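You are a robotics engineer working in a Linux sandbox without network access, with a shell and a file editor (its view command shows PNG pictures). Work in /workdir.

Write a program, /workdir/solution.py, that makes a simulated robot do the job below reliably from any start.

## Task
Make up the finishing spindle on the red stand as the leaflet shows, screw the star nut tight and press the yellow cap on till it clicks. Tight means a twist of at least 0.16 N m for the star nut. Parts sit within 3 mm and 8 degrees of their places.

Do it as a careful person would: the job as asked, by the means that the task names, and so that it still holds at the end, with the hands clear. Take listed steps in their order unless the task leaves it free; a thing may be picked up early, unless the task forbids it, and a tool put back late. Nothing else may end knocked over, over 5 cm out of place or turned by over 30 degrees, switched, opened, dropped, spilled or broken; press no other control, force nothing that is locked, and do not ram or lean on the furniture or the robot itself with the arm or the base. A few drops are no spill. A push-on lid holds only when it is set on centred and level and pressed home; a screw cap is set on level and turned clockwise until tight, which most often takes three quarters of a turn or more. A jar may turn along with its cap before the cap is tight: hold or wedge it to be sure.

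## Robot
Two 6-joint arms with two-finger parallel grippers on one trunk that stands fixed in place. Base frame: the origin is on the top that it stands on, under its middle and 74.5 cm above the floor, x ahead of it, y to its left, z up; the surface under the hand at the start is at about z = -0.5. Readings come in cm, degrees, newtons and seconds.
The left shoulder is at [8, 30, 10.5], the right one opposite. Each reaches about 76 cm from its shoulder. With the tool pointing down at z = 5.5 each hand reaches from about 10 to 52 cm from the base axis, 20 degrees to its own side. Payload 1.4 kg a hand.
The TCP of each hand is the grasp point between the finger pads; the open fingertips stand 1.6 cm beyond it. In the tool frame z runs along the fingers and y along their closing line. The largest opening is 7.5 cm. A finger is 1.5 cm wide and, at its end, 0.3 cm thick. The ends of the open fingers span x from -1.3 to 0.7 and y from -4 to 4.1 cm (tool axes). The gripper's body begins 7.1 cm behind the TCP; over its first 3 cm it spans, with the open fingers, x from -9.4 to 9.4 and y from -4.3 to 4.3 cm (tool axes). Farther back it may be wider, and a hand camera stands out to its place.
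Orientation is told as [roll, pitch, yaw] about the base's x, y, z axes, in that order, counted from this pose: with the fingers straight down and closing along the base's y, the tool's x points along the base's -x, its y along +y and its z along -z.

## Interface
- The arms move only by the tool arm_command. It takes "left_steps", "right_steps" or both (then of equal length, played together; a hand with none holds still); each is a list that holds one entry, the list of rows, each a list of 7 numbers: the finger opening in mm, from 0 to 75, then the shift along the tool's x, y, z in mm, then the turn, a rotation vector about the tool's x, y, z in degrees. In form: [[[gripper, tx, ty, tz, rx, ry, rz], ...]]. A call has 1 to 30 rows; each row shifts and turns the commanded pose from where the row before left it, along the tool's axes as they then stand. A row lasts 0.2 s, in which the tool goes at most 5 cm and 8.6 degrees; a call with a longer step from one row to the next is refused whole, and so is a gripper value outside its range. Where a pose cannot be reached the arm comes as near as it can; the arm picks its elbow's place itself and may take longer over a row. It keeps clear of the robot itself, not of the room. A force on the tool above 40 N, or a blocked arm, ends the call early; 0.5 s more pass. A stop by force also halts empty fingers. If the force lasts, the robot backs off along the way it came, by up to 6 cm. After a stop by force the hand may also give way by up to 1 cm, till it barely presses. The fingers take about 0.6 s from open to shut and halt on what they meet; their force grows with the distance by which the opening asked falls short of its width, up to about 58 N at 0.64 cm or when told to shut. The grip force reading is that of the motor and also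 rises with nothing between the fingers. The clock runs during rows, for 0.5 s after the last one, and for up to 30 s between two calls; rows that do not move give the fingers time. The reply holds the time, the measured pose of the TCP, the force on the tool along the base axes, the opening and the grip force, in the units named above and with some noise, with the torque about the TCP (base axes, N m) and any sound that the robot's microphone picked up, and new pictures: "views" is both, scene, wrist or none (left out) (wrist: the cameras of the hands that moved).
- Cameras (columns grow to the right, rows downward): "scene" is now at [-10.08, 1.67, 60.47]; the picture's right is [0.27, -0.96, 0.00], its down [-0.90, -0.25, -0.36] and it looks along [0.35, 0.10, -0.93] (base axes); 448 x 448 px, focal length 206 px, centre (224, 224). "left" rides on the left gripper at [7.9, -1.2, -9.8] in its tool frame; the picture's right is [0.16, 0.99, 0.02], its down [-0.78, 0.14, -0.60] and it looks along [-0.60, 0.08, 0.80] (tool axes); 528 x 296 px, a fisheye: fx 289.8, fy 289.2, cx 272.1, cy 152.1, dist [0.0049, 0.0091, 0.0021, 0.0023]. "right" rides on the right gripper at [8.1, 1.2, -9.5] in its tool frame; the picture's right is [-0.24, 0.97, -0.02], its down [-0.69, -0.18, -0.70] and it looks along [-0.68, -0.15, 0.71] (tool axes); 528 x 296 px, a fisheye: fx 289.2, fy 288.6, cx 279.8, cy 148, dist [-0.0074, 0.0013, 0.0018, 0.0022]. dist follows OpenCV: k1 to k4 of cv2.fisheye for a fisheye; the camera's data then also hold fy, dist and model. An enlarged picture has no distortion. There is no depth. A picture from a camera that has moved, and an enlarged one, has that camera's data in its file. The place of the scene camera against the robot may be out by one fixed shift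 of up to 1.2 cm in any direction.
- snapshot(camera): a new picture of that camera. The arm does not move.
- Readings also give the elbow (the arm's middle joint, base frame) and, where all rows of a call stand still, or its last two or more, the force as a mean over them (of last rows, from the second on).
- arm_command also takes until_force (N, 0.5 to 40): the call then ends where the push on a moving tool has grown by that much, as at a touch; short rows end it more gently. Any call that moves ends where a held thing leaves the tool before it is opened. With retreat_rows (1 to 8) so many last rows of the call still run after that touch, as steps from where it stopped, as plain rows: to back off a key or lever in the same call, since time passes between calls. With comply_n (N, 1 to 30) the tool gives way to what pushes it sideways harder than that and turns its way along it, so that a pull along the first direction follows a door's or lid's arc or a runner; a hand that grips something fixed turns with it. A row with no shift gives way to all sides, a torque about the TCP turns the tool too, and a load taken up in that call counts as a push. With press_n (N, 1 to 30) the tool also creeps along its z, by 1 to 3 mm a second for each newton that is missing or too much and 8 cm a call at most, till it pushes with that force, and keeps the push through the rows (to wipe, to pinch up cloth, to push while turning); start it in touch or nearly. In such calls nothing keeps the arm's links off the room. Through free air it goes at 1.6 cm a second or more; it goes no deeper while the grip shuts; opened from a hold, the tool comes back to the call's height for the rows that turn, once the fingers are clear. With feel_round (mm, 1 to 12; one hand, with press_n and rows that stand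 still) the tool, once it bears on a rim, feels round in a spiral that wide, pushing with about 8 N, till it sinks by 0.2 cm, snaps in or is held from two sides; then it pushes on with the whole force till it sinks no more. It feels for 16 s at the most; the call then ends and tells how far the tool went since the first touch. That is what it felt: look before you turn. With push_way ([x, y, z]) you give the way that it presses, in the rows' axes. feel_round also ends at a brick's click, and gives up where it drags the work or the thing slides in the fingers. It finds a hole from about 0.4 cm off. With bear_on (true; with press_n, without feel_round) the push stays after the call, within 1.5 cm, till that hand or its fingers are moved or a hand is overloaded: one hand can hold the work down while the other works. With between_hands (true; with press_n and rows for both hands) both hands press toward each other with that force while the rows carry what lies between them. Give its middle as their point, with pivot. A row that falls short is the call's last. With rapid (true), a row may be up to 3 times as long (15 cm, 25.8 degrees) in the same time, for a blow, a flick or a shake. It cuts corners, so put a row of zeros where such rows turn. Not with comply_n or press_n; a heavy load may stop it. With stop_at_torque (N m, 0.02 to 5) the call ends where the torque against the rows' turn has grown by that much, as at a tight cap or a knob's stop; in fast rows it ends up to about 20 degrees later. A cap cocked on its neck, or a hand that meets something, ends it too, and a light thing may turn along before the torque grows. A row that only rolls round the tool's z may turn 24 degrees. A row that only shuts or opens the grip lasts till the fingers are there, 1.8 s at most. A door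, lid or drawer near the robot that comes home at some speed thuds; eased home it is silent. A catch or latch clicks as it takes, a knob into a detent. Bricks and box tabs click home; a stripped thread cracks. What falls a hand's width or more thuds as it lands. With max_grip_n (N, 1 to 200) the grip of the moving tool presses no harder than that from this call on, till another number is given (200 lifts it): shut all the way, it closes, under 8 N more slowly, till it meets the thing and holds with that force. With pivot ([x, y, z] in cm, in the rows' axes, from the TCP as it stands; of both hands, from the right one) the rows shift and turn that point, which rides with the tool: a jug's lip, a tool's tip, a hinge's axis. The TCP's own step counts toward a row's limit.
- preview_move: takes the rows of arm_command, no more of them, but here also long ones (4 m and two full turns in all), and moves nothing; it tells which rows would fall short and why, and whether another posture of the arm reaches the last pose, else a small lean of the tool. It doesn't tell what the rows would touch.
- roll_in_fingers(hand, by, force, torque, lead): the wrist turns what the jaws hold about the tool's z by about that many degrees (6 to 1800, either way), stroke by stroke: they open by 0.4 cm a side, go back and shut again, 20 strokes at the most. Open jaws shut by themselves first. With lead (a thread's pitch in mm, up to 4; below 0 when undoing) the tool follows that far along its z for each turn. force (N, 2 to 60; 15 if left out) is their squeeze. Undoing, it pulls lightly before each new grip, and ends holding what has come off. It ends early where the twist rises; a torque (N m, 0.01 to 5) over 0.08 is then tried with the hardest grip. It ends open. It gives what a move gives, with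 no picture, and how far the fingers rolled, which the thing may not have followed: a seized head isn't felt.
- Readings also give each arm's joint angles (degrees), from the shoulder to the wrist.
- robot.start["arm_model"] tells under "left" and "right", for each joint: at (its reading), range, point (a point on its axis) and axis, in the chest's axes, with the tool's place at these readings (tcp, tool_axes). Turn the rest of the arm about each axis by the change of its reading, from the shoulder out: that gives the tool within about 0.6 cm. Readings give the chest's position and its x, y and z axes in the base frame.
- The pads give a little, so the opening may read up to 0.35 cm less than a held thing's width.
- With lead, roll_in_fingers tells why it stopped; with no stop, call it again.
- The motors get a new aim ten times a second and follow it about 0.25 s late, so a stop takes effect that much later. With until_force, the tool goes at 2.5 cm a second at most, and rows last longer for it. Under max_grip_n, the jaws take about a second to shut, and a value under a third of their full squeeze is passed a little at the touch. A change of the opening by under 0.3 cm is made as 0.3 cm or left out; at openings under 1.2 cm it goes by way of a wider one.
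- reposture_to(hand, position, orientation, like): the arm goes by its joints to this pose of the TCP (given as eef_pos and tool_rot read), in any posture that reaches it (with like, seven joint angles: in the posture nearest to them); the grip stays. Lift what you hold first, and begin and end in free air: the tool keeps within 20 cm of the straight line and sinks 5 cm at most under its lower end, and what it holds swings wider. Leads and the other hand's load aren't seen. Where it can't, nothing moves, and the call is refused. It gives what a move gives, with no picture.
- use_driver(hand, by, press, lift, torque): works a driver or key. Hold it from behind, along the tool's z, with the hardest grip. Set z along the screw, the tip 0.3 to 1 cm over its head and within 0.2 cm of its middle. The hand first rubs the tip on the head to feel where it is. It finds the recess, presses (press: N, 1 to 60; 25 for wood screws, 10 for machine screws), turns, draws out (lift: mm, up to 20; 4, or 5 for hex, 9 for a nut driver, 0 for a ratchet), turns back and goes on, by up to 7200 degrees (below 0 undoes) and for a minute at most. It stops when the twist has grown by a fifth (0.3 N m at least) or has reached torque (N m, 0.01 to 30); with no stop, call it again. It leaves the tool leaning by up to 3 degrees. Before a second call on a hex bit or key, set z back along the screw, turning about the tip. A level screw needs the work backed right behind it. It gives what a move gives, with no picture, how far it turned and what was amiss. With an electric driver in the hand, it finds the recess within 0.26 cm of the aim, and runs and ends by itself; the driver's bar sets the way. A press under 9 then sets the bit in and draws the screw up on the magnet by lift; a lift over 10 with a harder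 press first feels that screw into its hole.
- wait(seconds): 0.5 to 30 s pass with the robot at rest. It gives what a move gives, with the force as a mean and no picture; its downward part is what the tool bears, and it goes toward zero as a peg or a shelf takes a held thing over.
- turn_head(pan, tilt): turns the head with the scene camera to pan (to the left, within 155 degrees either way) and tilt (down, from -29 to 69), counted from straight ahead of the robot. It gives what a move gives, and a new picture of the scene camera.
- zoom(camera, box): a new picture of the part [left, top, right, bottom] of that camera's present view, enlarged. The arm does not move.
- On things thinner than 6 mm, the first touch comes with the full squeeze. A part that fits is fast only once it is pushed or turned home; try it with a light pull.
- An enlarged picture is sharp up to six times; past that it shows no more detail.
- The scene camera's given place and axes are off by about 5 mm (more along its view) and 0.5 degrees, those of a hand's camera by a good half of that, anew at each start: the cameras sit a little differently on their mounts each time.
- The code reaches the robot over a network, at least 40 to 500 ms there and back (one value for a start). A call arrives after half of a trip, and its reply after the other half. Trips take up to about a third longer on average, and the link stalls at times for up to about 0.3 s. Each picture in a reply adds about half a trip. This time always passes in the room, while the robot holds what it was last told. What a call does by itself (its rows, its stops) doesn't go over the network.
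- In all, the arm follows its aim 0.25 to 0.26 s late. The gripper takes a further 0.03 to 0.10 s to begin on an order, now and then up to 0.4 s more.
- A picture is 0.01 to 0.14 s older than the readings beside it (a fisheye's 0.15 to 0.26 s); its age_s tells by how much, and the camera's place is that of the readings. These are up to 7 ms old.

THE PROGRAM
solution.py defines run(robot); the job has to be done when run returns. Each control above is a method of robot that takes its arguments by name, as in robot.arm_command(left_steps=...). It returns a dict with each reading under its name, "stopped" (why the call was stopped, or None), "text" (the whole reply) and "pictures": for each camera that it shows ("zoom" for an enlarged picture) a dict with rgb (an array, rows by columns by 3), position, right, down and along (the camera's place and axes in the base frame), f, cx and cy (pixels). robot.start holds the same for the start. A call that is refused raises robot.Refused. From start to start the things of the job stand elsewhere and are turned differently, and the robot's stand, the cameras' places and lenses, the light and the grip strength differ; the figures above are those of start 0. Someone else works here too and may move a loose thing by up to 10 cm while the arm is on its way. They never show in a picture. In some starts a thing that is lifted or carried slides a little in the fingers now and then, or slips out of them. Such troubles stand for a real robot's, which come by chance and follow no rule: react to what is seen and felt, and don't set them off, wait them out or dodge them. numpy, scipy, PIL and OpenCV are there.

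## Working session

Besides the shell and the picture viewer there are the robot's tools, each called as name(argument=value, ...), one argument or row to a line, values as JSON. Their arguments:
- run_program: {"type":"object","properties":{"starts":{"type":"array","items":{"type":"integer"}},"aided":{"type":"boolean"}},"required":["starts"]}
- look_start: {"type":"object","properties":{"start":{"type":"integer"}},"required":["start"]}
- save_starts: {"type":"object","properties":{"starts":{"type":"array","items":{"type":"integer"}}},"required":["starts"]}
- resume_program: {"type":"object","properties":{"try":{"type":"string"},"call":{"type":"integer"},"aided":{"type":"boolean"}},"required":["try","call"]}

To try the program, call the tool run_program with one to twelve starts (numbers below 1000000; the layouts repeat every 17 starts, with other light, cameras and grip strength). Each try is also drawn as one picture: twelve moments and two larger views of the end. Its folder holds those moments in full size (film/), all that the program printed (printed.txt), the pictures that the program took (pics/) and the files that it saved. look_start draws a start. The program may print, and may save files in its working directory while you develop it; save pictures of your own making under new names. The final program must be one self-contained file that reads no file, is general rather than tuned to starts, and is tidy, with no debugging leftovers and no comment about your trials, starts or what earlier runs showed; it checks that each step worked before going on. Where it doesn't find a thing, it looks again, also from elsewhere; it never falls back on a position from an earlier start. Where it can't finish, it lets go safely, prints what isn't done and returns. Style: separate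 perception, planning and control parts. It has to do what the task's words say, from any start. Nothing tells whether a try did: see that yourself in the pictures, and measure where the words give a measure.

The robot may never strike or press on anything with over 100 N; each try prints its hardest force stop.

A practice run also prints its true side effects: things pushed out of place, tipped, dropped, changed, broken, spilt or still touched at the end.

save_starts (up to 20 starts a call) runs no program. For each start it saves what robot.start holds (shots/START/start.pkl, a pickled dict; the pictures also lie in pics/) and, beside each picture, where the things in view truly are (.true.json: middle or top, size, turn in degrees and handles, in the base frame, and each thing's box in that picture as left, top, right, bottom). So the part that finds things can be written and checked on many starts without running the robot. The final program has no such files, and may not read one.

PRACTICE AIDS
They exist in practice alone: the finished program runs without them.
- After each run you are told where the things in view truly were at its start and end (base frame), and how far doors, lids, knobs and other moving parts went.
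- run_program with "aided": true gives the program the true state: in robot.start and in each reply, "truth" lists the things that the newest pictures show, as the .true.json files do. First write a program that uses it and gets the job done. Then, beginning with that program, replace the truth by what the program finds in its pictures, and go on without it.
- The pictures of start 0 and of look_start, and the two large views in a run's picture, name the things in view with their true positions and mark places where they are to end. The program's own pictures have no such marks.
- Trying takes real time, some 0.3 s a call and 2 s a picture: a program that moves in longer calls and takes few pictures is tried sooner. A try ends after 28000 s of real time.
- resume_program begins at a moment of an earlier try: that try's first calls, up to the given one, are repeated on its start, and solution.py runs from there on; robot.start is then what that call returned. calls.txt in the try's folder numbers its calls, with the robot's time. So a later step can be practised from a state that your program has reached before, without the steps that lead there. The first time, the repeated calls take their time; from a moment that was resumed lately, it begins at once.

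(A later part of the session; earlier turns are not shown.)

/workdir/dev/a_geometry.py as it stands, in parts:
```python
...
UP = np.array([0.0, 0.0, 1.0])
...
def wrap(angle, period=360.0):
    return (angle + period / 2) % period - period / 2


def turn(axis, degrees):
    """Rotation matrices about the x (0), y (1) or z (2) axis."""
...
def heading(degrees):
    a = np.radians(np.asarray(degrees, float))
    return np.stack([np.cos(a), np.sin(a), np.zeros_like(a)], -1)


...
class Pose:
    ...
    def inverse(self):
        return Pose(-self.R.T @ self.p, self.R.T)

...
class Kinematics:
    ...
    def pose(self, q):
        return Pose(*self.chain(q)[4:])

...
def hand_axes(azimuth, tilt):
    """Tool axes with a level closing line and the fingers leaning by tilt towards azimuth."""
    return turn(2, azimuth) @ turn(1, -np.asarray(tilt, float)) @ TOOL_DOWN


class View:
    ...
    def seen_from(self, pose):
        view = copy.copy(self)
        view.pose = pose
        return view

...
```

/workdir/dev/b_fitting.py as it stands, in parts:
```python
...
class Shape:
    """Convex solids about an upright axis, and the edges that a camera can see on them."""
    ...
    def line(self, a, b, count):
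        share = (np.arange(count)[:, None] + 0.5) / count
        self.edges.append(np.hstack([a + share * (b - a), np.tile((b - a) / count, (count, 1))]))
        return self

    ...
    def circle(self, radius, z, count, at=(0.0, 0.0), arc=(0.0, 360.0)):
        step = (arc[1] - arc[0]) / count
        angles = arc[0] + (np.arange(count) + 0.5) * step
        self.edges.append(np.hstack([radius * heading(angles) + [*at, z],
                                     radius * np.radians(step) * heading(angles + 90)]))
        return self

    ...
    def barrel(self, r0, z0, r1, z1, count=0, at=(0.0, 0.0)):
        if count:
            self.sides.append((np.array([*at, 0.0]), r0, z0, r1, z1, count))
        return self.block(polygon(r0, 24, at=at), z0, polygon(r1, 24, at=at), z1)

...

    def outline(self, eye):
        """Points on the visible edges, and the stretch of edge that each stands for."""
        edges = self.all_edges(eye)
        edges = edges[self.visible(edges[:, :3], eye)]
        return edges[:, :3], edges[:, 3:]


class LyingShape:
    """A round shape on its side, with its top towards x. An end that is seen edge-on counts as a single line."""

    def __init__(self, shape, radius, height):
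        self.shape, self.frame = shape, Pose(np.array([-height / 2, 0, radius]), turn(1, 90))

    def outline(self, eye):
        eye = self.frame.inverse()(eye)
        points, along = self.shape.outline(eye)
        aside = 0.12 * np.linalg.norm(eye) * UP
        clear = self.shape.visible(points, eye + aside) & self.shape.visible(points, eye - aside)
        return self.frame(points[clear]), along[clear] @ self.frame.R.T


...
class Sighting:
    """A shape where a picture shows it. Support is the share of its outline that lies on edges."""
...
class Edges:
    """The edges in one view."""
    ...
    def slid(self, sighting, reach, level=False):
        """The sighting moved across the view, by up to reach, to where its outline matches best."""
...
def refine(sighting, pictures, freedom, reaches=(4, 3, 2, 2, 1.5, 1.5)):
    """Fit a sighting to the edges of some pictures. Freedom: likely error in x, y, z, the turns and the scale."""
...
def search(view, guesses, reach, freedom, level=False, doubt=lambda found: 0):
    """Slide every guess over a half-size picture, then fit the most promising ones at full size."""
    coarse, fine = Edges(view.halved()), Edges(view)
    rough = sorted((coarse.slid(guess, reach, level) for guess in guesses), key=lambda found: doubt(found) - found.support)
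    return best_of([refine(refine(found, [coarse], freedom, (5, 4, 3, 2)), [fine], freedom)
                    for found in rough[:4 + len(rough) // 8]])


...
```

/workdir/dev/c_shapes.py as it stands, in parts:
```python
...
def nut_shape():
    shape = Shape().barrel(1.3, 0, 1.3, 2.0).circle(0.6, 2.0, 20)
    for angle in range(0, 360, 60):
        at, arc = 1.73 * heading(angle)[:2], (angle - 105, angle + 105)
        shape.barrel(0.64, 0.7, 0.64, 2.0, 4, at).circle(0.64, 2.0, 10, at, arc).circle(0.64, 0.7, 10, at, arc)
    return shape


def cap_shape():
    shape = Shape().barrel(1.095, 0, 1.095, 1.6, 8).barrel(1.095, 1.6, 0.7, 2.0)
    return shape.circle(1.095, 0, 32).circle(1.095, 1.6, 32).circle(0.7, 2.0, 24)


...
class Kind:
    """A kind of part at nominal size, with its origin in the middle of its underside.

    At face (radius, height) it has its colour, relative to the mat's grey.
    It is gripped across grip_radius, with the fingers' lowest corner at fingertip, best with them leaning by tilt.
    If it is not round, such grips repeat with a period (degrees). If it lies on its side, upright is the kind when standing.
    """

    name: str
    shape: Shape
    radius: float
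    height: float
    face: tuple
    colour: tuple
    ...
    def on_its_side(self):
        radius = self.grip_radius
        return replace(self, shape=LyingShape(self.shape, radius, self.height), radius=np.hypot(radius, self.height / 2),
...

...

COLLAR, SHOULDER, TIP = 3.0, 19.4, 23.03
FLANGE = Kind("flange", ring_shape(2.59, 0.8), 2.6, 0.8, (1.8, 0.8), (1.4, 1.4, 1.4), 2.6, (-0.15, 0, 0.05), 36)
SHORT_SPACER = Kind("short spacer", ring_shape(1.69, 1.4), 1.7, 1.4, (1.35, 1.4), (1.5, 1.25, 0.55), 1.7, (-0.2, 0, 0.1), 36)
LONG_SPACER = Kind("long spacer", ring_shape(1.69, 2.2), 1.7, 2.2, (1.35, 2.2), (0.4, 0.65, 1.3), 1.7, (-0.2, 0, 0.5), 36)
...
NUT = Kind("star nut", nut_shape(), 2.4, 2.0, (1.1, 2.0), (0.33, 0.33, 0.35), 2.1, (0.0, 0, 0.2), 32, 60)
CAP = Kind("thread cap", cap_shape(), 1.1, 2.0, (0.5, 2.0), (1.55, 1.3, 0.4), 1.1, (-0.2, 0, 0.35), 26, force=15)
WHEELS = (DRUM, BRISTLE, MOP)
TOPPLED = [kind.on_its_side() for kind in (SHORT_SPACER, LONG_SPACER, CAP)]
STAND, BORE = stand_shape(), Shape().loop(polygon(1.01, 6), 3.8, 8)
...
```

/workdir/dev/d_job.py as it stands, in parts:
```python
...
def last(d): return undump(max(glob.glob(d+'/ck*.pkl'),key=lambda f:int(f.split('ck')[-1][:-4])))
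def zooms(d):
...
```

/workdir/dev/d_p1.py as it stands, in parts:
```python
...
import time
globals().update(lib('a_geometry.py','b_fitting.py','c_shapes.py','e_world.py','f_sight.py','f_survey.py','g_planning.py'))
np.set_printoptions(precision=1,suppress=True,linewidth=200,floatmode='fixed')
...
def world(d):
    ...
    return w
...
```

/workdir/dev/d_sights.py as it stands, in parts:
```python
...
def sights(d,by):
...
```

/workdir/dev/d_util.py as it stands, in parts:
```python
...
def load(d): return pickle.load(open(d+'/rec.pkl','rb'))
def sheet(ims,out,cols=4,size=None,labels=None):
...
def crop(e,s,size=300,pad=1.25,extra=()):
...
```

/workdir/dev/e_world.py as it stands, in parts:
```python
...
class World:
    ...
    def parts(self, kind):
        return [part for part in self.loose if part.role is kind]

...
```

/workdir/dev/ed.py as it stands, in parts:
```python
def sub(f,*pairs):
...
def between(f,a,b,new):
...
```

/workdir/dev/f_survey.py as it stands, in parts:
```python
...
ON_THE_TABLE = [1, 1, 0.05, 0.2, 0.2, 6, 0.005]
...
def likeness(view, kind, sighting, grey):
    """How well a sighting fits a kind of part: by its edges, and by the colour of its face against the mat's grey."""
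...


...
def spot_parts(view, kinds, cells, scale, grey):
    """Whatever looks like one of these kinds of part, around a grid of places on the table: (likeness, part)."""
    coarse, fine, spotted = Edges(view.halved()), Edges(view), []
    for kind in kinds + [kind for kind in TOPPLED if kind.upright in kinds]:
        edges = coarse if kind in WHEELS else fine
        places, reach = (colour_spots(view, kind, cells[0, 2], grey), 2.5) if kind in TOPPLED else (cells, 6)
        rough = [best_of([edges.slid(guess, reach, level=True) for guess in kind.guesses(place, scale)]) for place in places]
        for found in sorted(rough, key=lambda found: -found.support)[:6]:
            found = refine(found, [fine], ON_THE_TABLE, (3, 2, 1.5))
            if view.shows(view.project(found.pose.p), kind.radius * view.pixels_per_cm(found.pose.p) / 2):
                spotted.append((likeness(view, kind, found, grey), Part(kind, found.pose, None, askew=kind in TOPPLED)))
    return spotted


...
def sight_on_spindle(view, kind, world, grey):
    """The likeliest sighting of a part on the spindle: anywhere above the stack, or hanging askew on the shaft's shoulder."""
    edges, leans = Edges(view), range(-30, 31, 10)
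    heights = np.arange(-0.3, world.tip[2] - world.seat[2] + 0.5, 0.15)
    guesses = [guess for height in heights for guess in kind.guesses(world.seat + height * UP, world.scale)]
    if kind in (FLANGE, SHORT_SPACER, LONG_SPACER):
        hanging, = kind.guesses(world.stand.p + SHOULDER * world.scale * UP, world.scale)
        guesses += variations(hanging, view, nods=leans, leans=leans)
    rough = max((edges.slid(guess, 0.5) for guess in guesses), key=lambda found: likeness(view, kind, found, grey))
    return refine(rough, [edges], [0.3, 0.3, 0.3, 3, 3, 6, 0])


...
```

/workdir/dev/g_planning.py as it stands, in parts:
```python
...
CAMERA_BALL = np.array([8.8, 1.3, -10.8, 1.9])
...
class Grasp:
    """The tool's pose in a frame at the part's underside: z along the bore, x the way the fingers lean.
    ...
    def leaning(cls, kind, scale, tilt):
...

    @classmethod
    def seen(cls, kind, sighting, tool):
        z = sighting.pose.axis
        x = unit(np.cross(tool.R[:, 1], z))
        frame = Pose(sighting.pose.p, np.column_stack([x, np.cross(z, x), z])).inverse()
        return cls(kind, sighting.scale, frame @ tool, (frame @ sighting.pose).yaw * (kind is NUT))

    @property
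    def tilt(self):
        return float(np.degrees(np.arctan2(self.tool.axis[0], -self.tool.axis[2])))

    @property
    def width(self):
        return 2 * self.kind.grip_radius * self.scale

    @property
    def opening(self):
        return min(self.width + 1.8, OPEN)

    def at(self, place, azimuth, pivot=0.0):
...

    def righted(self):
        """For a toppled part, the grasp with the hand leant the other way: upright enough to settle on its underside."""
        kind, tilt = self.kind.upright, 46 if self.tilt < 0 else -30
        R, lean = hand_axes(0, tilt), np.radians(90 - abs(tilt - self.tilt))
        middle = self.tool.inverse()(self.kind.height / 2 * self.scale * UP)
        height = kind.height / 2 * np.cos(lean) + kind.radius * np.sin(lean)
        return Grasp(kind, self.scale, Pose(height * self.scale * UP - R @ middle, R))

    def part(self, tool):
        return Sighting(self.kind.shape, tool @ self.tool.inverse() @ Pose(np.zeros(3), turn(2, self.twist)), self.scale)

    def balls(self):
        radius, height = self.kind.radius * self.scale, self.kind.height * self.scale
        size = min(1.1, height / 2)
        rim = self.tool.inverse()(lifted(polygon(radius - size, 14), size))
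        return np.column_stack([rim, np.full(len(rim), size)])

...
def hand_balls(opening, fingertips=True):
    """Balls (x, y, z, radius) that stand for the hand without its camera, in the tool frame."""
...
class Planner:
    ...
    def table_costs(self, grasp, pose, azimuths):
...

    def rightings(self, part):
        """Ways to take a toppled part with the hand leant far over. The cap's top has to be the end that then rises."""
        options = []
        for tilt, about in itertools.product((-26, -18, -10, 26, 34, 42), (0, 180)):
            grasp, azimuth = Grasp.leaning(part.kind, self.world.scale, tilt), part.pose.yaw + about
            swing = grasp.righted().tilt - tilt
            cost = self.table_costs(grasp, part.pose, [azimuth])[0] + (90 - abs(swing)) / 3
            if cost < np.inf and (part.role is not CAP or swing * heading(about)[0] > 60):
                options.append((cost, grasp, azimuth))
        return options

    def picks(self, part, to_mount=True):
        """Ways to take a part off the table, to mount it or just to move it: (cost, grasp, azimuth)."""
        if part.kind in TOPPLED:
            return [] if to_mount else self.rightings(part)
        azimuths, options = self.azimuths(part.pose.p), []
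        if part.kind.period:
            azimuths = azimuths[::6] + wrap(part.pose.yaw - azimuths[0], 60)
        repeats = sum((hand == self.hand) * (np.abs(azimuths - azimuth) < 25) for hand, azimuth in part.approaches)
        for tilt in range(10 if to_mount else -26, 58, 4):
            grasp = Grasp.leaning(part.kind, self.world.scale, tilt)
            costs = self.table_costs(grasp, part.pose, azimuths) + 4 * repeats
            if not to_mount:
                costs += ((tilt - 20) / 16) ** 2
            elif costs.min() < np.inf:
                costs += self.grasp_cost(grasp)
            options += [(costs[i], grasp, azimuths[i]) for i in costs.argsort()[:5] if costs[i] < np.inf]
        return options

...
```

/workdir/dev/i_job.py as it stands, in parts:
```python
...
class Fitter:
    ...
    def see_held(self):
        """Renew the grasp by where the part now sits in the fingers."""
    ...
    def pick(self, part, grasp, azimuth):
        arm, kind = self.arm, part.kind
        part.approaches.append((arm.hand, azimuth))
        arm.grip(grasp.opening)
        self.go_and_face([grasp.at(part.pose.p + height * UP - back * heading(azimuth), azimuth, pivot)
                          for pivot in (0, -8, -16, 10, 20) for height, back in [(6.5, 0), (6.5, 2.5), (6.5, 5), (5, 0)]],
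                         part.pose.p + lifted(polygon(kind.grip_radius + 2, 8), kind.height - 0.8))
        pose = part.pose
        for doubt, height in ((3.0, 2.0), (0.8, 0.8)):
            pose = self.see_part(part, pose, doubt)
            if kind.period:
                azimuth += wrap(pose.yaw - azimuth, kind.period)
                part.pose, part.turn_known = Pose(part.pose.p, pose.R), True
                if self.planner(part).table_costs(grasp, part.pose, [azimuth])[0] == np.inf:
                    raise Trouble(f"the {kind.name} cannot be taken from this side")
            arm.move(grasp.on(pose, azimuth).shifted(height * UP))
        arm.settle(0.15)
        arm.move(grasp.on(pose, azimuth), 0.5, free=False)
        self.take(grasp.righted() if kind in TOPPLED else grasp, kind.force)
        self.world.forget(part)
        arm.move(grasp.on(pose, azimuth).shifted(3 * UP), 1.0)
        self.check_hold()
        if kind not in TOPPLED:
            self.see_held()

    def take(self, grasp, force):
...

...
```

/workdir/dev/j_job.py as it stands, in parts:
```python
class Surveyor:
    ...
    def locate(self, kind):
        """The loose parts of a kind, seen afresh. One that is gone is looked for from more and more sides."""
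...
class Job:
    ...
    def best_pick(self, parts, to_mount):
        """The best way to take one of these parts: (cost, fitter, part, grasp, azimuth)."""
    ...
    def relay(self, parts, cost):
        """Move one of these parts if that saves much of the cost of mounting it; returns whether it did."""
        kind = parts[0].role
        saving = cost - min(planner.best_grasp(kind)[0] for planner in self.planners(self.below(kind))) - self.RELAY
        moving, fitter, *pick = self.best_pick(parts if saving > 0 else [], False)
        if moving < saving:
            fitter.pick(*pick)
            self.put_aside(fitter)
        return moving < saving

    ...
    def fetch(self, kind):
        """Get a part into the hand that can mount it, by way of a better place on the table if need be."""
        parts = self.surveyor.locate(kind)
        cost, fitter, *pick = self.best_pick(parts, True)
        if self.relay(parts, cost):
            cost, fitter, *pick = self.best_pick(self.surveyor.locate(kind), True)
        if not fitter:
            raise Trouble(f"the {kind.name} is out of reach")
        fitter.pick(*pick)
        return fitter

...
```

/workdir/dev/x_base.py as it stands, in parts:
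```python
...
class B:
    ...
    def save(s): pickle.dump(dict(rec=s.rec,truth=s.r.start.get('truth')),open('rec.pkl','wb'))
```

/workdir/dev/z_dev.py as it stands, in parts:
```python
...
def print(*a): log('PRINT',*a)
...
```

```bash
cd /workdir && cat dev/z_dev.py; echo ------; cat dev/x5.py; echo ------; cat dev/x8.py; echo ------; cat dev/x9.py; echo -----; cat dev/d_job.py dev/d_t6.py dev/d_t7.py dev/d_t9.py; cat dev/ed.py; ls runs/046_start419 | grep -v "^s[0-9]" | tr '\n' ' '; ls runs/046_start419/pics | wc -l
```

```text
# ---- dev hooks
import pickle, time, os, traceback
np.set_printoptions(precision=2,suppress=True,linewidth=200)
DEV={'n':0,'calls':0,'rec':[],'link':None}
def log(*a):
    with open('log.txt','a') as f: f.write(' '.join(str(round(x,2) if isinstance(x,float) else x) for x in a)+'\n')
START=int(os.getcwd().split('start')[-1]) if 'start' in os.getcwd() else -1
def hook(owner,name):
    def deco(fn):
        d=globals() if owner is None else None;orig=d[name] if d else getattr(owner,name)
        def w(*a,**k): return fn(orig,*a,**k)
        d.__setitem__(name,w) if d else setattr(owner,name,w)
    return deco
@hook(Link,'call')
def _(o,s,c,**k):
    DEV['link']=s;r=o(s,c,**k);DEV['calls']+=1
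    x=[x for x in r['text'].split('\n') if not x.startswith(('left_','right_','clock','chest','head','left joints','right joints','hardest','stops so','every row'))]
    if x and c not in('zoom','snapshot','turn_head'): log('    <',DEV['calls'],c,*x)
    return r
def show(a,tag):
    log('  %s %s #%d t%.0f'%(a.hand[0],tag,DEV['calls'],a.link.readings['clock']),a.pose.p,'miss',a.miss,'g',a.reading('grip_width'),'lag',a.order-a.motors(),''.join('-0+'[int(x)+1] for x in a.side),*(('F',a.reading('contact_force'),'M',a.reading('moment')) if DEV.get('F') else ()))
for _n in ('move','swing','settle','grip'):
    @hook(Arm,_n)
    def _(o,s,*a,_n=_n,**k):
        r=o(s,*a,**k);show(s,_n);return r
@hook(None,'search')
def _(o,view,guesses,*a,**k):
    s=o(view,guesses,*a,**k);DEV['n']+=1;g=guesses[len(guesses)//2];im=view.rgb.copy()
    for u,v in Edges(view).trace(s)[1]: cv2.circle(im,(int(u+.5),int(v+.5)),1,(0,255,0),-1)
    cv2.imwrite('s%03d.jpg'%DEV['n'],im[...,::-1])
    log('    sight',DEV['n'],'#%d'%DEV['calls'],'off',s.pose.p-g.pose.p,'lean',np.degrees(s.pose.axis[:2]),'yaw %.1f (%.1f) sup %.2f'%(s.pose.yaw,wrap(s.pose.yaw-g.pose.yaw),s.support))
    DEV['rec'].append(dict(n=DEV['n'],call=DEV['calls'],cam=(view.pose.p,view.pose.R),guess=(g.pose.p,g.pose.R),found=(s.pose.p,s.pose.R),scale=s.scale,sup=s.support,by=[f.name for f in traceback.extract_stack()][-6:]))
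    return s
@hook(Calibration,'learn')
def _(o,s,*a): o(s,*a);log('    cal',s.values[:4],'%.3f'%s.values[4],s.values[5:].reshape(2,-1)[HANDS.index(a[0])])
@hook(Fitter,'see_held')
def _(o,s):
    g=o(s);log('    held tilt %.1f twist %.1f'%(g.tilt,wrap(g.twist,60)),'tip',g.tool(FINGERTIP),'roll %.1f'%np.degrees(g.tool.R[2,1]));return g
@hook(Surveyor,'close_up')
def _(o,s,p,*a):
    r=o(s,p,*a);log('   close_up',p.kind.name,p.pose.p,'yaw %.0f like %.2f'%(p.pose.yaw%60,r),*(['PROPPED',p.pose.axis] if p.askew else []));p.askew and log('NOTE toppled' if p.kind.upright else 'NOTE propped');return r
@hook(Surveyor,'pose_on_spindle')
def _(o,s,k):
    r=o(s,k);log('   on_spindle',k.name,r and '%.1f'%(r.p[2]-s.world.seat[2])+('/%d'%r.lean)*(r.lean>4));return r
@hook(None,'sight_on_spindle')
def _(o,view,k,w,grey):
    s=o(view,k,w,grey);im=view.rgb.copy();DEV['n']+=1
    for u,v in Edges(view).trace(s)[1]: cv2.circle(im,(int(u+.5),int(v+.5)),1,(0,255,0),-1)
    cv2.imwrite('s%03d.jpg'%DEV['n'],im[...,::-1]);log('    sight',DEV['n'],'on spindle',s.pose.p-w.seat,'lean',np.degrees(s.pose.axis[:2]),'sup %.2f like %.2f'%(s.support,likeness(view,k,s,grey)));dump((view,k,w),'on%03d.pkl'%DEV['n']);return s
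@hook(Job,'best_pick')
def _(o,s,p,m):
    r=o(s,p,m);log('   best_pick',m,*([r[0],r[1].arm.hand,r[2].pose.p,'tilt',r[3].tilt,'az',r[4]] if r[1] else []));return r
@hook(Job,'fit')
def _(o,s,k):
    log('=====',k.name,'t%.0f'%DEV['link'].readings['clock']);checkpoint(s);return o(s,k)
@hook(Fitter,'twist')
def _(o,s,*a):
    DEV['F']=True;r=o(s,*a);log('   TWIST',r);return r
@hook(Arm,'press')
def _(o,s,p,n): o(s,p,n);show(s,'press %d'%n)
def print(*a): log('PRINT',*a)
def tr(name,near=None):
    r=DEV['link'].call('snapshot',camera='scene');ts=[t for t in r.get('truth',[]) if name in t['name']]
    if not ts:
        for h in HANDS: ts+=[t for t in DEV['link'].call('snapshot',camera=h).get('truth',[]) if name in t['name']]
    t=max(ts,key=lambda t:t['centre'][2]) if ts else None
    log('      T',*([t['centre'],t['yaw'],t['tilt'],t['foot_top_z']] if t else []));return t
def _table():
    t={id(v):k for k,v in globals().items() if isinstance(v,(type,Kind,Shape))};t[id(DEV['link'])]='@link';t.update({id(k):'TOPPLED[%d]'%i for i,k in enumerate(TOPPLED)});return t
def dump(obj,name):
    t=_table()
    class P(pickle.Pickler):
        def persistent_id(s,o): return t.get(id(o))
    P(open(name,'wb')).dump(obj)
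def undump(name,link):
    class U(pickle.Unpickler):
        def persistent_load(s,k): return link if k=='@link' else eval(k)
    return U(open(name,'rb')).load()
def checkpoint(obj): dump(obj,'ck%d.pkl'%DEV['calls']);log('CHECKPOINT',DEV['calls']);pickle.dump(DEV['rec'],open('sights.pkl','wb'))
------
@hook(Job,'work')
def _(o,j):
    w=j.world;log(w.stand.p,w.stand.yaw,w.scale,w.leaflet.pose.p,w.leaflet.support,''.join(k.name[:2] for k in j.order),[f.arm.hand for f in j.fitters])
    try: o(j)
    finally: checkpoint(j)
@hook(Fitter,'set_down')
def _(o,s,p): log('   set_down',s.arm.grasp.kind.name,p);o(s,p)
@hook(Fitter,'look_down_on')
def _(o,s,p): log('   hand scan',p);return o(s,p)
@hook(None,'run')
def _(o,robot):
    try: o(robot)
    except Exception: log(traceback.format_exc())
------
@hook(Job,'work')
def _(o,j):
    w=j.world;log(w.stand.p,w.stand.yaw,w.scale,w.leaflet.pose.p,w.leaflet.support,''.join(k.name[:2] for k in j.order),[f.arm.hand for f in j.fitters])
    try: o(j)
    finally: checkpoint(j)
@hook(Fitter,'set_down')
def _(o,s,p): log('   set_down',s.arm.grasp.kind.name,p);o(s,p)
@hook(Fitter,'look_down_on')
def _(o,s,p): log('   hand scan',p);return o(s,p)
@hook(None,'run')
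def _(o,robot):
    try: o(robot)
    except Exception: log(traceback.format_exc())
RNG=np.random.default_rng(START);DROP={'armed':False,'done':set()}
@hook(Fitter,'hover')
def _(o,s):
    k=len(s.world.stack);DROP['armed']=k not in DROP['done'];DROP['done'].add(k)
    return o(s)
@hook(Arm,'send')
def _(o,s,orders,**k):
    if DROP['armed'] and len(orders)>8:
        DROP['armed']=False;n=int(RNG.integers(3,min(len(orders)-3,26)));orders=np.clip(orders,s.kin.low,s.kin.high)
        rows=s.rows(orders)[:n+3]
        for r in rows[n:]: r[0]=10*s.grasp.opening
        s.link.call('arm_command',**{s.hand+'_steps':[rows]});s.rest();s.grip(0);s.link.call('wait',seconds=2)
        r=s.link.call('snapshot',camera='scene');nm=s.grasp.kind.name
        ts=[t for t in r['truth'] if nm in t['name'] and not any(np.linalg.norm(p.pose.p[:2]-t['centre'][:2])<1.5 for p in s.calibration.world.parts(s.grasp.kind))]
        log('NOTE DROP%s>'%s.pose.p.astype(int).tolist(),*['%s/%d'%(np.round(t['centre']).astype(int).tolist(),t['tilt']) for t in ts])
        raise Trouble('drop')
    return o(s,orders,**k)
@hook(Job,'fit')
def _(o,s,k):
    if k is NUT:
        for kk in (NUT,CAP):
            DROP['done']=set()
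            for i in range(2):
                with s.recovering(): f=s.fetch(kk);f.hover();s.put_aside(f)
        raise Trouble('end')
    return o(s,k)
Job.ATTEMPTS=4
------
import glob
@hook(Fitter,'set_down')
def _(o,s,p): log('   set_down',s.arm.grasp.kind.name,p);o(s,p)
@hook(Fitter,'look_down_on')
def _(o,s,p): log('   hand scan',p);return o(s,p)
def run(robot):
    link=Link(robot);DEV['link']=link
    try:
        j=undump(max(glob.glob('/workdir/runs/038_start%d/ck*.pkl'%START),key=lambda f:int(f.split('ck')[-1][:-4])),link);w=j.world
        j.surveyor.head.pan=None;w.last_place=None
        for f in j.fitters: f.arm.rest();f.arm.opening=f.arm.reading('grip_width')
        Job.ATTEMPTS=3
        if START==305:
            j.finish(FLANGE,j.surveyor.pose_on_spindle(FLANGE));j.surveyor.pose_on_spindle(FLANGE);return
        for k in j.order[len(w.stack):][:2 if START==309 else 1]: j.fit(k)
        print('is made up')
    except Exception: log(traceback.format_exc())
-----
from d_util import *
import json,os,sys,time
globals().update(lib(*[os.path.basename(f) for p in 'abcefghij' for f in sorted(glob.glob('/workdir/dev/%s_*.py'%p))]))
np.set_printoptions(precision=2,suppress=True,linewidth=200)
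def undump(name):
    class U(pickle.Unpickler):
        def persistent_load(s,k): return None if k=='@link' else eval(k)
    return U(open(name,'rb')).load()
def last(d): return undump(max(glob.glob(d+'/ck*.pkl'),key=lambda f:int(f.split('ck')[-1][:-4])))
def zooms(d):
    calls=[int(l.split()[0]) for l in open(d+'/calls.txt') if 'zoom' in l]
    for c,f in zip(calls,sorted(glob.glob(d+'/pics/*_zoom.png'),key=lambda f:int(f.split('/')[-1].split('_')[0]))):
        j=json.load(open(f[:-3]+'json'));j['rgb']=np.array(Image.open(f).convert('RGB'));yield c,View(j)
from d_job import *
from collections import defaultdict
st=defaultdict(list)
for d in sys.argv[1:]:
    j=last(d);res=[l.split()[-1] for l in open(d+'/log.txt') if 'on_spindle' in l]
    for f,r in zip(sorted(glob.glob(d+'/on*.pkl')),res):
        v,k,w=undump(f);s=sight_on_spindle(v,k,w,j.surveyor.grey);l=likeness(v,k,s,j.surveyor.grey)
        st[k.name,r!='None'].append((l,s.pose.lean))
        if (r=='None' and l>.2) or (r!='None' and (l<.45 or s.pose.lean>5 or abs(float(r)-s.pose.p[2]+w.seat[2])>.2)): print(f[8:],k.name,r,'%.2f %.2f'%(l,s.support),s.pose.p-w.seat,'%.0f'%s.pose.lean)
for k in sorted(st): a=np.array(st[k]);print(k,len(a),a[:,0].min().round(2),a.max(0))
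from d_job import *
ims=[]
for d,c0,at,k in [('../runs/038_start307',284,(29,-21),BRISTLE),('../runs/038_start301',388,(35,-25),LONG_SPACER),('../runs/038_start303',222,(17,-14),SHORT_SPACER),('../runs/038_start311',236,(34,-4),SHORT_SPACER),('../runs/038_start309',650,(35,39),CAP)]:
    j=last(d);w=j.world;s=j.surveyor;n=0;at=np.array([*at,w.table])
    for c,v in zooms(d):
        if c>c0 and n<5 and v.shows(v.project(at),30):
            n+=1;head=v.pose.p[2]>55;v=s.head.placed(v) if head else v;t=time.time();grey=s.grey if head else colour_at(v,grid(v.on_level(v.centre,w.table),15,2))
            sp=distinct(spot_parts(v,[k],grid(at+[3,3,0],5,10 if head else 6),w.scale,grey));t=time.time()-t
            sc,p=sp[0];sc2,p2=sight_loose(v,k,p.pose.p,w.scale,grey)
            print(d[-3:],c,head,'%.1fs'%t,['%.2f%s'%(a,'T'*bool(b.kind.upright)) for a,b in sp[:3]],p.pose.p,'%.0f'%p.pose.yaw,'-> %.2f'%sc2,'T'*bool(p2.kind.upright),p2.askew,'%.0f'%p2.pose.yaw)
            ims.append(crop(Edges(v),Sighting(p2.kind.shape,p2.pose,w.scale),200,1.5))
sheet(ims,'m.png',8)
from d_job import *
import re
from collections import defaultdict
KN={k.name:k for k in (FLANGE,SHORT_SPACER,LONG_SPACER,NUT,CAP)+WHEELS};st=defaultdict(list);hs=[]
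for d in sys.argv[1:]:
    j=last(d);w=j.world;s=j.surveyor;L=open(d+'/log.txt').read()
    names={int(c):KN[n] for c,n in re.findall(r'sight \d+ #(\d+) .*\n +close_up ([a-z ]+) \[',L)}
    recs={}
    for r in pickle.load(open(d+'/sights.pkl','rb')): recs.setdefault(r['call'],r)
    for c,v in zooms(d):
        if c in names:
            r=recs[c];k=names[c];v=v.seen_from(Pose(*r['cam']));sc,p=sight_loose(v,k,r['guess'][0],r['scale'],s.grey)
            if r['sup']>.5: st[k.name].append(sc-0)
            if p.askew and sc>.45 or (r['sup']>.52)!=(sc>.52): print(d[8:],c,k.name,'%.2f -> %.2f'%(r['sup'],sc),'T'*bool(p.kind.upright),p.askew,'%.0f'%p.pose.lean)
        elif c not in recs and v.pose.p[2]<50:
            at=v.on_level(v.centre,w.table);grey=colour_at(v,grid(at,15,2))
            for sc,p in distinct(spot_parts(v,list(KN.values()),grid(at,5,6),w.scale,grey)):
                sup=Edges(v).rated(Sighting(p.kind.shape,p.pose,w.scale)).support
                if sup>.5: hs.append('%s%s %.2f/%.2f'%(p.kind.name[:3],'T'*p.askew,sup,sc))
for k,v in st.items(): print(k,len(v),np.sort(v)[:4])
print(*hs,sep=', ')
def sub(f,*pairs):
    s=open('/workdir/dev/'+f).read()
    for a,b in zip(pairs[::2],pairs[1::2]):
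        assert s.count(a)==1,(f,s.count(a),a[:60]);s=s.replace(a,b)
    open('/workdir/dev/'+f,'w').write(s)
def between(f,a,b,new):
    s=open('/workdir/dev/'+f).read();assert s.count(a)==1,(f,a);i=s.index(a);j=s.index(b,i+len(a)) if b else len(s)
    open('/workdir/dev/'+f,'w').write(s[:i]+new+s[j:])
calls.txt ck109.pkl ck146.pkl ck186.pkl ck244.pkl ck284.pkl ck319.pkl ck354.pkl ck70.pkl ck782.pkl ck840.pkl film film.png log.txt on048.pkl on060.pkl on074.pkl on091.pkl on105.pkl on117.pkl on128.pkl on135.pkl on148.pkl on161.pkl on164.pkl on165.pkl on179.pkl on181.pkl pics printed.txt sights.pkl solution.py 390
```

```bash
cd /workdir && cp -r dev dev_bak_046 && python - <<'E'
import sys;sys.path.insert(0,'/workdir/dev')
from ed import *
between('b_fitting.py','class LyingShape:','    def outline(self, eye):\n        eye = self.frame','''class ToppledShape:
    """A shape that is turned over into a frame. An end that is seen edge-on counts as a single line."""

    def __init__(self, shape, frame):
        self.shape, self.frame = shape, frame

''')
between('c_shapes.py','    If it is not round, such grips','COLLAR, SHOULDER','''    If it is not round, such grips repeat with a period (degrees). A toppled kind is the upright one, turned over by tumble.
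    """

    name: str
    shape: Shape
    radius: float
    height: float
    face: tuple
    colour: tuple
    grip_radius: float
    fingertip: tuple
    tilt: float
    period: int = 0
    force: float = 45
    upright: "Kind" = None
    tumble: int = 0

    @property
    def role(self):
        return self.upright or self

    def toppled(self, tumble):
        """The kind on its side (90), with its top towards x, or upside down (180). The nut is then taken across its lobes."""
        lying, R = tumble == 90, turn(1, tumble) @ turn(2, 30)
        height = 2 * self.grip_radius if lying else self.height
        shape = ToppledShape(self.shape, Pose((height * UP - self.height * R[:, 2]) / 2, R))
        return replace(self, shape=shape, height=height, grip_radius=self.radius, fingertip=(0, 0, height / 2 - 0.7),
                       radius=np.hypot(self.radius, lying * self.height / 2), period=180 if lying else self.period,
                       face=(0.6, 0.85 * height) if lying else (0.9, height), upright=self, tumble=tumble)

    def guesses(self, place, scale):
        """The part at a place, turned in all the ways that make it look different."""
        yaws = range(0, 360, 24) if self.tumble == 90 else range(0, 60, 10) if self.role is NUT else (0,)
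        return [Sighting(self.shape, Pose(place, turn(2, yaw)), scale) for yaw in yaws]


''')
sub('c_shapes.py','TOPPLED = [kind.on_its_side() for kind in (SHORT_SPACER, LONG_SPACER, CAP)]',
 'TOPPLED = [kind.toppled(90) for kind in (SHORT_SPACER, LONG_SPACER, CAP, NUT)] + [CAP.toppled(180), NUT.toppled(180)]',
 'shape = Shape().barrel(1.3, 0, 1.3, 2.0).circle(0.6, 2.0, 20)','shape = Shape().barrel(1.3, 0, 1.3, 2.0).circle(1.3, 0, 32).circle(0.6, 0, 20).circle(0.6, 2.0, 20)',
 'return shape.circle(1.095, 0, 32)','return shape.circle(0.6, 0, 20).circle(1.095, 0, 32)')
sub('e_world.py','''    @property
    def role(self):
        return self.kind.upright or self.kind

''','','part.role is kind','part.kind.role is kind')
E
sed -i 's/part\.role/part.kind.role/g; s/parts\[0\]\.role/parts[0].kind.role/' dev/g_planning.py dev/j_job.py; grep -n "\.role" dev/[a-j]_*.py | grep -v "^dev/d_" | cut -c1-170
cat > dev/d_t13.py <<'E'
from d_job import *
d='../runs/046_start419';j=last(d);w=j.world;s=j.surveyor;ims=[]
recs={}
for r in pickle.load(open(d+'/sights.pkl','rb')): recs.setdefault(r['call'],r)
for c,v in zooms(d):
    if c in (355,362,364,381,387,389,435,441,443):
        r=recs[c];v=v.seen_from(Pose(*r['cam']));out=[]
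        for k in [NUT]+[k for k in TOPPLED if k.upright is NUT]:
            head=v.pose.p[2]>50
            if head: f=search(v,k.guesses(r['guess'][0],r['scale']),2,ON_THE_TABLE,level=True)
            else: f=search(v,k.guesses(r['found'][0],r['scale']),1,[1,1,1,2,2,6,0])
            out.append('%d: %.2f/%.2f y%.0f'%(k.tumble,f.support,likeness(v,k,f,s.grey),f.pose.yaw))
            if c in(381,387,389,362): ims.append(crop(Edges(v),f,260,1.5))
        print(c,head,*out,sep='   ')
sheet(ims,'m.png',6)
E
cd dev && python d_t13.py; cat d_util.py | tail -14
```

```text
dev/c_shapes.py:121:        yaws = range(0, 360, 24) if self.tumble == 90 else range(0, 60, 10) if self.role is NUT else (0,)
dev/e_world.py:50:        return [part for part in self.loose if part.kind.role is kind]
dev/g_planning.py:279:            if cost < np.inf and (part.kind.role is not CAP or swing * heading(about)[0] > 60):
dev/j_job.py:58:        score, seen = sight_loose(view, part.kind.role, np.append(part.pose.p[:2], world.table), world.scale, self.grey)
dev/j_job.py:68:            if part.kind.role in self.missing(kinds) and score > 0.33 and not taken and confirm(score, part):
dev/j_job.py:180:        kind = parts[0].kind.role
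355   True   0: 0.73/0.73 y39   90: 0.25/0.25 y132   180: 0.48/0.48 y9
362   False   0: 0.79/0.79 y37   90: 0.13/-0.01 y117   180: 0.54/0.40 y7
364   False   0: 0.77/0.77 y37   90: 0.16/0.02 y117   180: 0.53/0.39 y7
381   True   0: 0.62/0.62 y48   90: 0.21/0.21 y20   180: 0.73/0.73 y18
387   False   0: 0.60/0.60 y46   90: 0.16/0.16 y5   180: 0.76/0.76 y16
389   False   0: 0.57/0.57 y46   90: 0.17/0.05 y93   180: 0.73/0.73 y16
435   True   0: 0.74/0.74 y-7   90: 0.31/0.17 y-157   180: 0.52/0.52 y23
441   False   0: 0.80/0.80 y51   90: 0.19/0.19 y47   180: 0.52/0.47 y21
443   False   0: 0.71/0.71 y51   90: 0.11/-0.00 y46   180: 0.49/0.37 y21
    if len(px)==0: return cv2.resize(e.view.rgb,(size,size))
    c=(px.min(0)+px.max(0))/2;h=max((px.max(0)-px.min(0)).max()/2*pad,8);k=size/(2*h)
    M=np.array([[k,0,size/2-k*c[0]],[0,k,size/2-k*c[1]]])
    im=cv2.warpAffine(e.view.rgb,M,(size,size),flags=cv2.INTER_CUBIC)
    im=(255*(im/255.)**0.7).astype(np.uint8)
    for t,col in [(x,(255,0,255)) for x in extra]+[(s,(0,255,0))]:
        for u,v in e.trace(t)[1]@M[:,:2].T+M[:,2]:
            if 0<=u<size-1 and 0<=v<size-1: im[int(v):int(v)+2,int(u):int(u)+2]=col
    return im
def lib(*names):
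    import sys,types
    m=types.ModuleType('sol');sys.modules['sol']=m
    exec(compile(''.join(open('/workdir/dev/'+n).read() for n in names),'sol','exec'),m.__dict__)
    return {k:v for k,v in m.__dict__.items() if not k.startswith('__')}
```

View /workdir/pics/m.png

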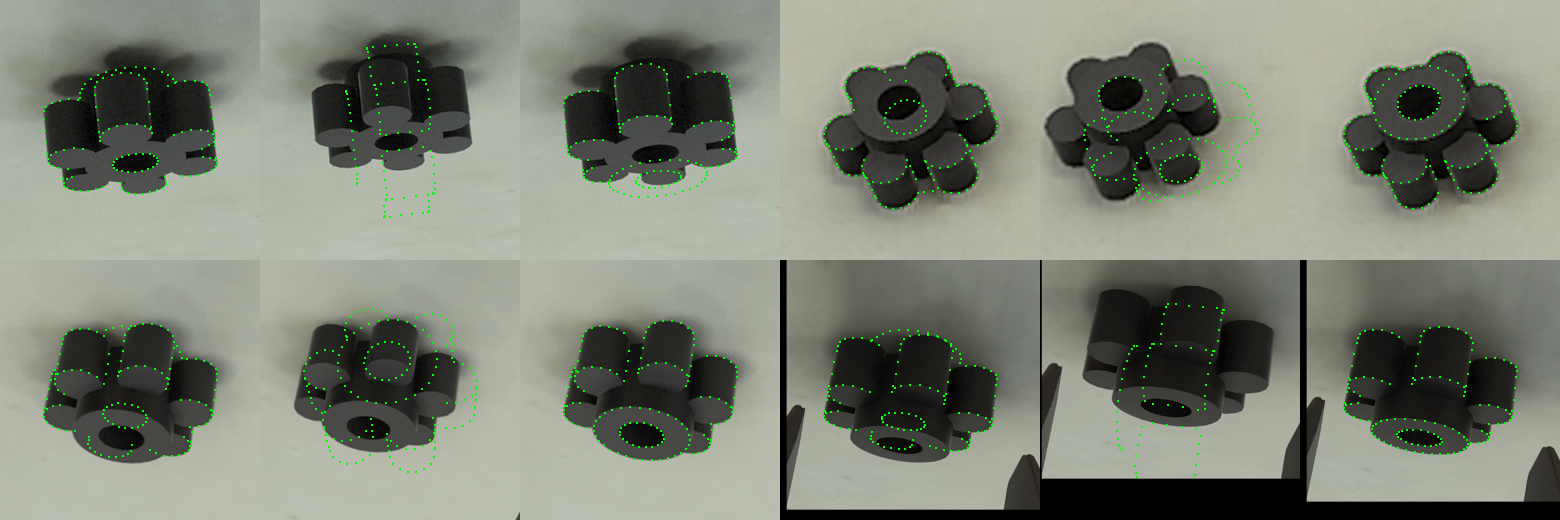

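```bash
cd /workdir && python - <<'E'
import sys;sys.path.insert(0,'/workdir/dev')
from ed import *
sub('c_shapes.py','.circle(1.3, 0, 32)','.circle(1.25, 0, 32)','''.circle(0.64, 0.7, 10, at, arc)
''','''.circle(0.64, 0.7, 10, at, arc)
        shape.circle(0.5, 0.7, 10, at, arc)
''')
between('g_planning.py','    def righted(self):','    def part(self, tool)','''    def righted(self):
        """For a toppled part, the grasp with the hand leant over the other way as far as the table allows.

        Let go like that, a part from its side settles on its underside, and one from upside down at least on its side.
        """
        kind, middle = self.kind.upright, self.tool.inverse()(self.kind.height / 2 * self.scale * UP)
        balls = np.vstack([hand_balls(self.opening, fingertips=False), CAMERA_BALL])
        for swing in range(90, 0, -1):
            R, lean = hand_axes(0, self.tilt - np.sign(self.tilt) * swing), np.radians(self.kind.tumble - swing)
            height = kind.height / 2 * abs(np.cos(lean)) + kind.grip_radius * np.sin(lean)
            tool = Pose(height * self.scale * UP - R @ middle, R)
            if (tool(balls[:, :3])[:, 2] - balls[:, 3]).min() > 0.75:
                break
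        return Grasp(kind, self.scale, tool)

''')
between('g_planning.py','    def rightings(self, part):','        repeats = sum','''    def sides(self, part):
        """The azimuths from which a loose part can be gripped."""
        azimuths, period = self.azimuths(part.pose.p), part.kind.period
        return azimuths[::period // 10] + wrap(part.pose.yaw - azimuths[0], period) if period else azimuths

    def rightings(self, part):
        """Ways to take a toppled part with the hand leant far over. The top of a nut or cap has to be the end that rises."""
        kind, azimuths, options = part.kind, self.sides(part), []
        for tilt in (-30, -26, -18, -10, 26, 34, 42, 46):
            grasp = Grasp.leaning(kind, self.world.scale, tilt)
            swing = grasp.righted().tilt - tilt
            for azimuth, cost in zip(azimuths, self.table_costs(grasp, part.pose, azimuths)):
                one_way = kind.tumble == 90 and kind.role in (NUT, CAP)
                gain = swing * heading(azimuth - part.pose.yaw)[0] if one_way else abs(swing)
                if cost < np.inf and gain > 50:
                    options.append((cost + (90 - gain) ** 2 * kind.tumble / 6000, grasp, azimuth))
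        return options

    def picks(self, part, to_mount=True):
        """Ways to take a part off the table, to mount it or just to move it: (cost, grasp, azimuth)."""
        if part.kind in TOPPLED:
            return [] if to_mount else self.rightings(part)
        azimuths, options = self.sides(part), []
''')
sub('i_job.py','''        self.take(grasp.righted() if kind in TOPPLED else grasp, kind.force)
''','''        self.take(grasp, kind.force)
''','''        if kind not in TOPPLED:
            self.see_held()
''','''        arm.grasp = grasp.righted() if kind in TOPPLED else self.see_held()
''')
sub('f_survey.py','if kind in TOPPLED else (cells, 6)','if kind.tumble == 90 else (cells, 6)',
'''    rough = max((edges.slid(guess, 0.5) for guess in guesses), key=lambda found: likeness(view, kind, found, grey))
    return refine(rough, [edges], [0.3, 0.3, 0.3, 3, 3, 6, 0])
''','''
    def score(found):
        return likeness(view, kind, found, grey)

    rough = sorted((edges.slid(guess, 0.5) for guess in guesses), key=score)
    return max((refine(found, [edges], [0.3, 0.3, 0.3, 3, 3, 6, 0]) for found in rough[-5:]), key=score)
''')
between('j_job.py','''        parts = self.surveyor.locate(kind)
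''','        if not fitter:','''        for moves in range(4):
            parts = self.surveyor.locate(kind)
            cost, fitter, *pick = self.best_pick(parts, True)
            if moves and fitter or not self.relay(parts, cost):
                break
''')
E
cd dev; python d_t13.py; cat > d_t14.py <<'E'
from d_job import *
for k in TOPPLED:
    out=[]
    for t in (-30,-26,-18,34,42,46):
        g=Grasp.leaning(k,1.,t);b=np.vstack([hand_balls(g.opening,False),CAMERA_BALL]);r=g.righted()
        out.append('%d(%.1f)>%d'%(t,(g.tool(b[:,:3])[:,2]-b[:,3]).min(),r.tilt))
    print(k.name,k.tumble,*out)
E
python d_t14.py; python d_t6.py ../runs/046_start41[1-9] ../runs/038_start30[1357]
```

```text
355   True   0: 0.76/0.76 y39   90: 0.24/0.24 y132   180: 0.37/0.37 y9
362   False   0: 0.81/0.81 y37   90: 0.13/-0.02 y-144   180: 0.44/0.29 y7
364   False   0: 0.79/0.79 y37   90: 0.17/0.03 y116   180: 0.43/0.29 y7
381   True   0: 0.62/0.62 y48   90: 0.21/0.21 y137   180: 0.55/0.55 y18
387   False   0: 0.62/0.62 y46   90: 0.20/0.20 y-88   180: 0.55/0.55 y16
389   False   0: 0.61/0.61 y46   90: 0.16/0.16 y-95   180: 0.51/0.51 y16
435   True   0: 0.74/0.74 y-7   90: 0.31/0.18 y-157   180: 0.44/0.44 y23
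441   False   0: 0.82/0.82 y51   90: 0.16/0.03 y102   180: 0.41/0.35 y21
443   False   0: 0.72/0.72 y-8   90: 0.15/0.03 y-95   180: 0.38/0.27 y21
short spacer 90 -30(1.9)>46 -26(2.1)>46 -18(2.5)>47 34(4.0)>-34 42(2.8)>-34 46(1.8)>-34
long spacer 90 -30(1.9)>47 -26(2.1)>48 -18(2.5)>48 34(4.0)>-36 42(2.8)>-36 46(1.8)>-36
thread cap 90 -30(1.3)>47 -26(1.5)>47 -18(1.9)>47 34(3.4)>-34 42(2.2)>-35 46(1.2)>-35
star nut 90 -30(2.3)>47 -26(2.5)>48 -18(2.9)>48 34(4.4)>-36 42(3.2)>-36 46(2.2)>-36
thread cap 180 -30(1.2)>47 -26(1.4)>47 -18(1.8)>47 34(3.3)>-34 42(2.1)>-35 46(1.1)>-35
star nut 180 -30(1.2)>50 -26(1.4)>50 -18(1.8)>50 34(3.3)>-39 42(2.1)>-41 46(1.1)>-40
046_start413/on048.pkl flange 0.4 0.71 0.71 [-0.01 -0.05  0.18] 1
046_start414/on050.pkl flange 0.6 0.71 0.71 [0.02 0.02 0.26] 1
046_start415/on053.pkl flange 0.7 0.69 0.69 [-0.05 -0.04  0.35] 1
046_start415/on079.pkl short spacer 0.3 0.64 0.64 [0.2  0.02 0.03] 1
046_start415/on105.pkl long spacer 0.2 0.64 0.66 [-0.09 -0.18  0.43] 1
046_start419/on074.pkl short spacer 0.0 0.65 0.65 [-0.07 -0.08  0.27] 1
046_start419/on164.pkl star nut None 0.64 0.64 [-0.11 -0.07  0.2 ] 1
038_start303/on039.pkl flange None 0.21 0.57 [-0.18  0.07 -0.76] 1
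038_start305/on052.pkl flange None 0.60 0.60 [ 0.02 -0.15 14.54] 24
038_start305/on065.pkl flange 1.25 0.56 0.56 [ 0.06 -0.06  0.85] 1
038_start305/on067.pkl flange 1.23 0.57 0.57 [ 0.05 -0.06  0.86] 1
038_start307/on083.pkl short spacer 0.33 0.68 0.68 [-0.22  0.01  0.54] 0
('bristle wheel', False) 5 -0.07 [-0.01  2.29]
('bristle wheel', True) 8 0.53 [0.58 0.74]
('calico mop', True) 7 0.61 [0.69 0.74]
('flange', False) 7 0.07 [ 0.6  24.24]
('flange', True) 19 0.56 [0.73 1.11]
('long spacer', False) 4 -0.32 [-0.31 23.04]
('long spacer', True) 7 0.6 [0.7  1.29]
('scouring drum', False) 3 0.02 [0.12 1.95]
('scouring drum', True) 10 0.69 [0.76 0.94]
('short spacer', False) 7 -0.09 [0.12 4.  ]
('short spacer', True) 9 0.61 [0.68 0.85]
('star nut', False) 3 -0.06 [0.64 1.84]
('star nut', True) 14 0.63 [0.74 0.8 ]
('thread cap', True) 14 0.69 [0.84 1.05]
```

```bash
cd /workdir && python - <<'E'
import sys;sys.path.insert(0,'/workdir/dev')
from ed import *
sub('c_shapes.py','''        shape.circle(0.5, 0.7, 10, at, arc)
''','')
E
cd dev; python d_t13.py | cut -c1-32,52-; sed -i 's/.circle(1.25, 0, 32)/.circle(1.27, 0, 32)/' c_shapes.py; python d_t13.py| cut -c1-32,52-; python - <<'E'
from d_job import *
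d='../runs/046_start419'
for c,v in zooms(d):
    if c==389: a=v.rgb
    if c==381: b=cv2.resize(v.rgb[170:280,170:280],a.shape[1::-1],interpolation=cv2.INTER_CUBIC)
Image.fromarray((255*np.clip(np.hstack([a,b])/110.,0,1)**.7).astype(np.uint8)).save('../pics/m.png')
E
```

```text
355   True   0: 0.76/0.76 y39     180: 0.47/0.47 y9
362   False   0: 0.81/0.81 y37    180: 0.55/0.41 y7
364   False   0: 0.79/0.79 y37     180: 0.53/0.40 y7
381   True   0: 0.62/0.62 y48    180: 0.68/0.68 y18
387   False   0: 0.62/0.62 y46    180: 0.68/0.68 y16
389   False   0: 0.61/0.61 y46     180: 0.65/0.65 y16
435   True   0: 0.74/0.74 y-7      180: 0.52/0.52 y23
441   False   0: 0.82/0.82 y51     180: 0.52/0.46 y21
443   False   0: 0.72/0.72 y-8     180: 0.49/0.37 y21
355   True   0: 0.76/0.76 y39     180: 0.47/0.47 y9
362   False   0: 0.78/0.78 y37    180: 0.55/0.40 y7
364   False   0: 0.75/0.75 y37     180: 0.53/0.39 y7
381   True   0: 0.62/0.62 y48    180: 0.70/0.70 y18
387   False   0: 0.61/0.61 y46  5   180: 0.71/0.71 y16
389   False   0: 0.61/0.61 y46     180: 0.68/0.68 y16
435   True   0: 0.74/0.74 y-7      180: 0.52/0.52 y23
441   False   0: 0.80/0.80 y-9     180: 0.52/0.46 y21
443   False   0: 0.70/0.70 y51  5   180: 0.49/0.37 y21Traceback (most recent call last):
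  File "<stdin>", line 5, in <module>
NameError: name 'a' is not defined
```

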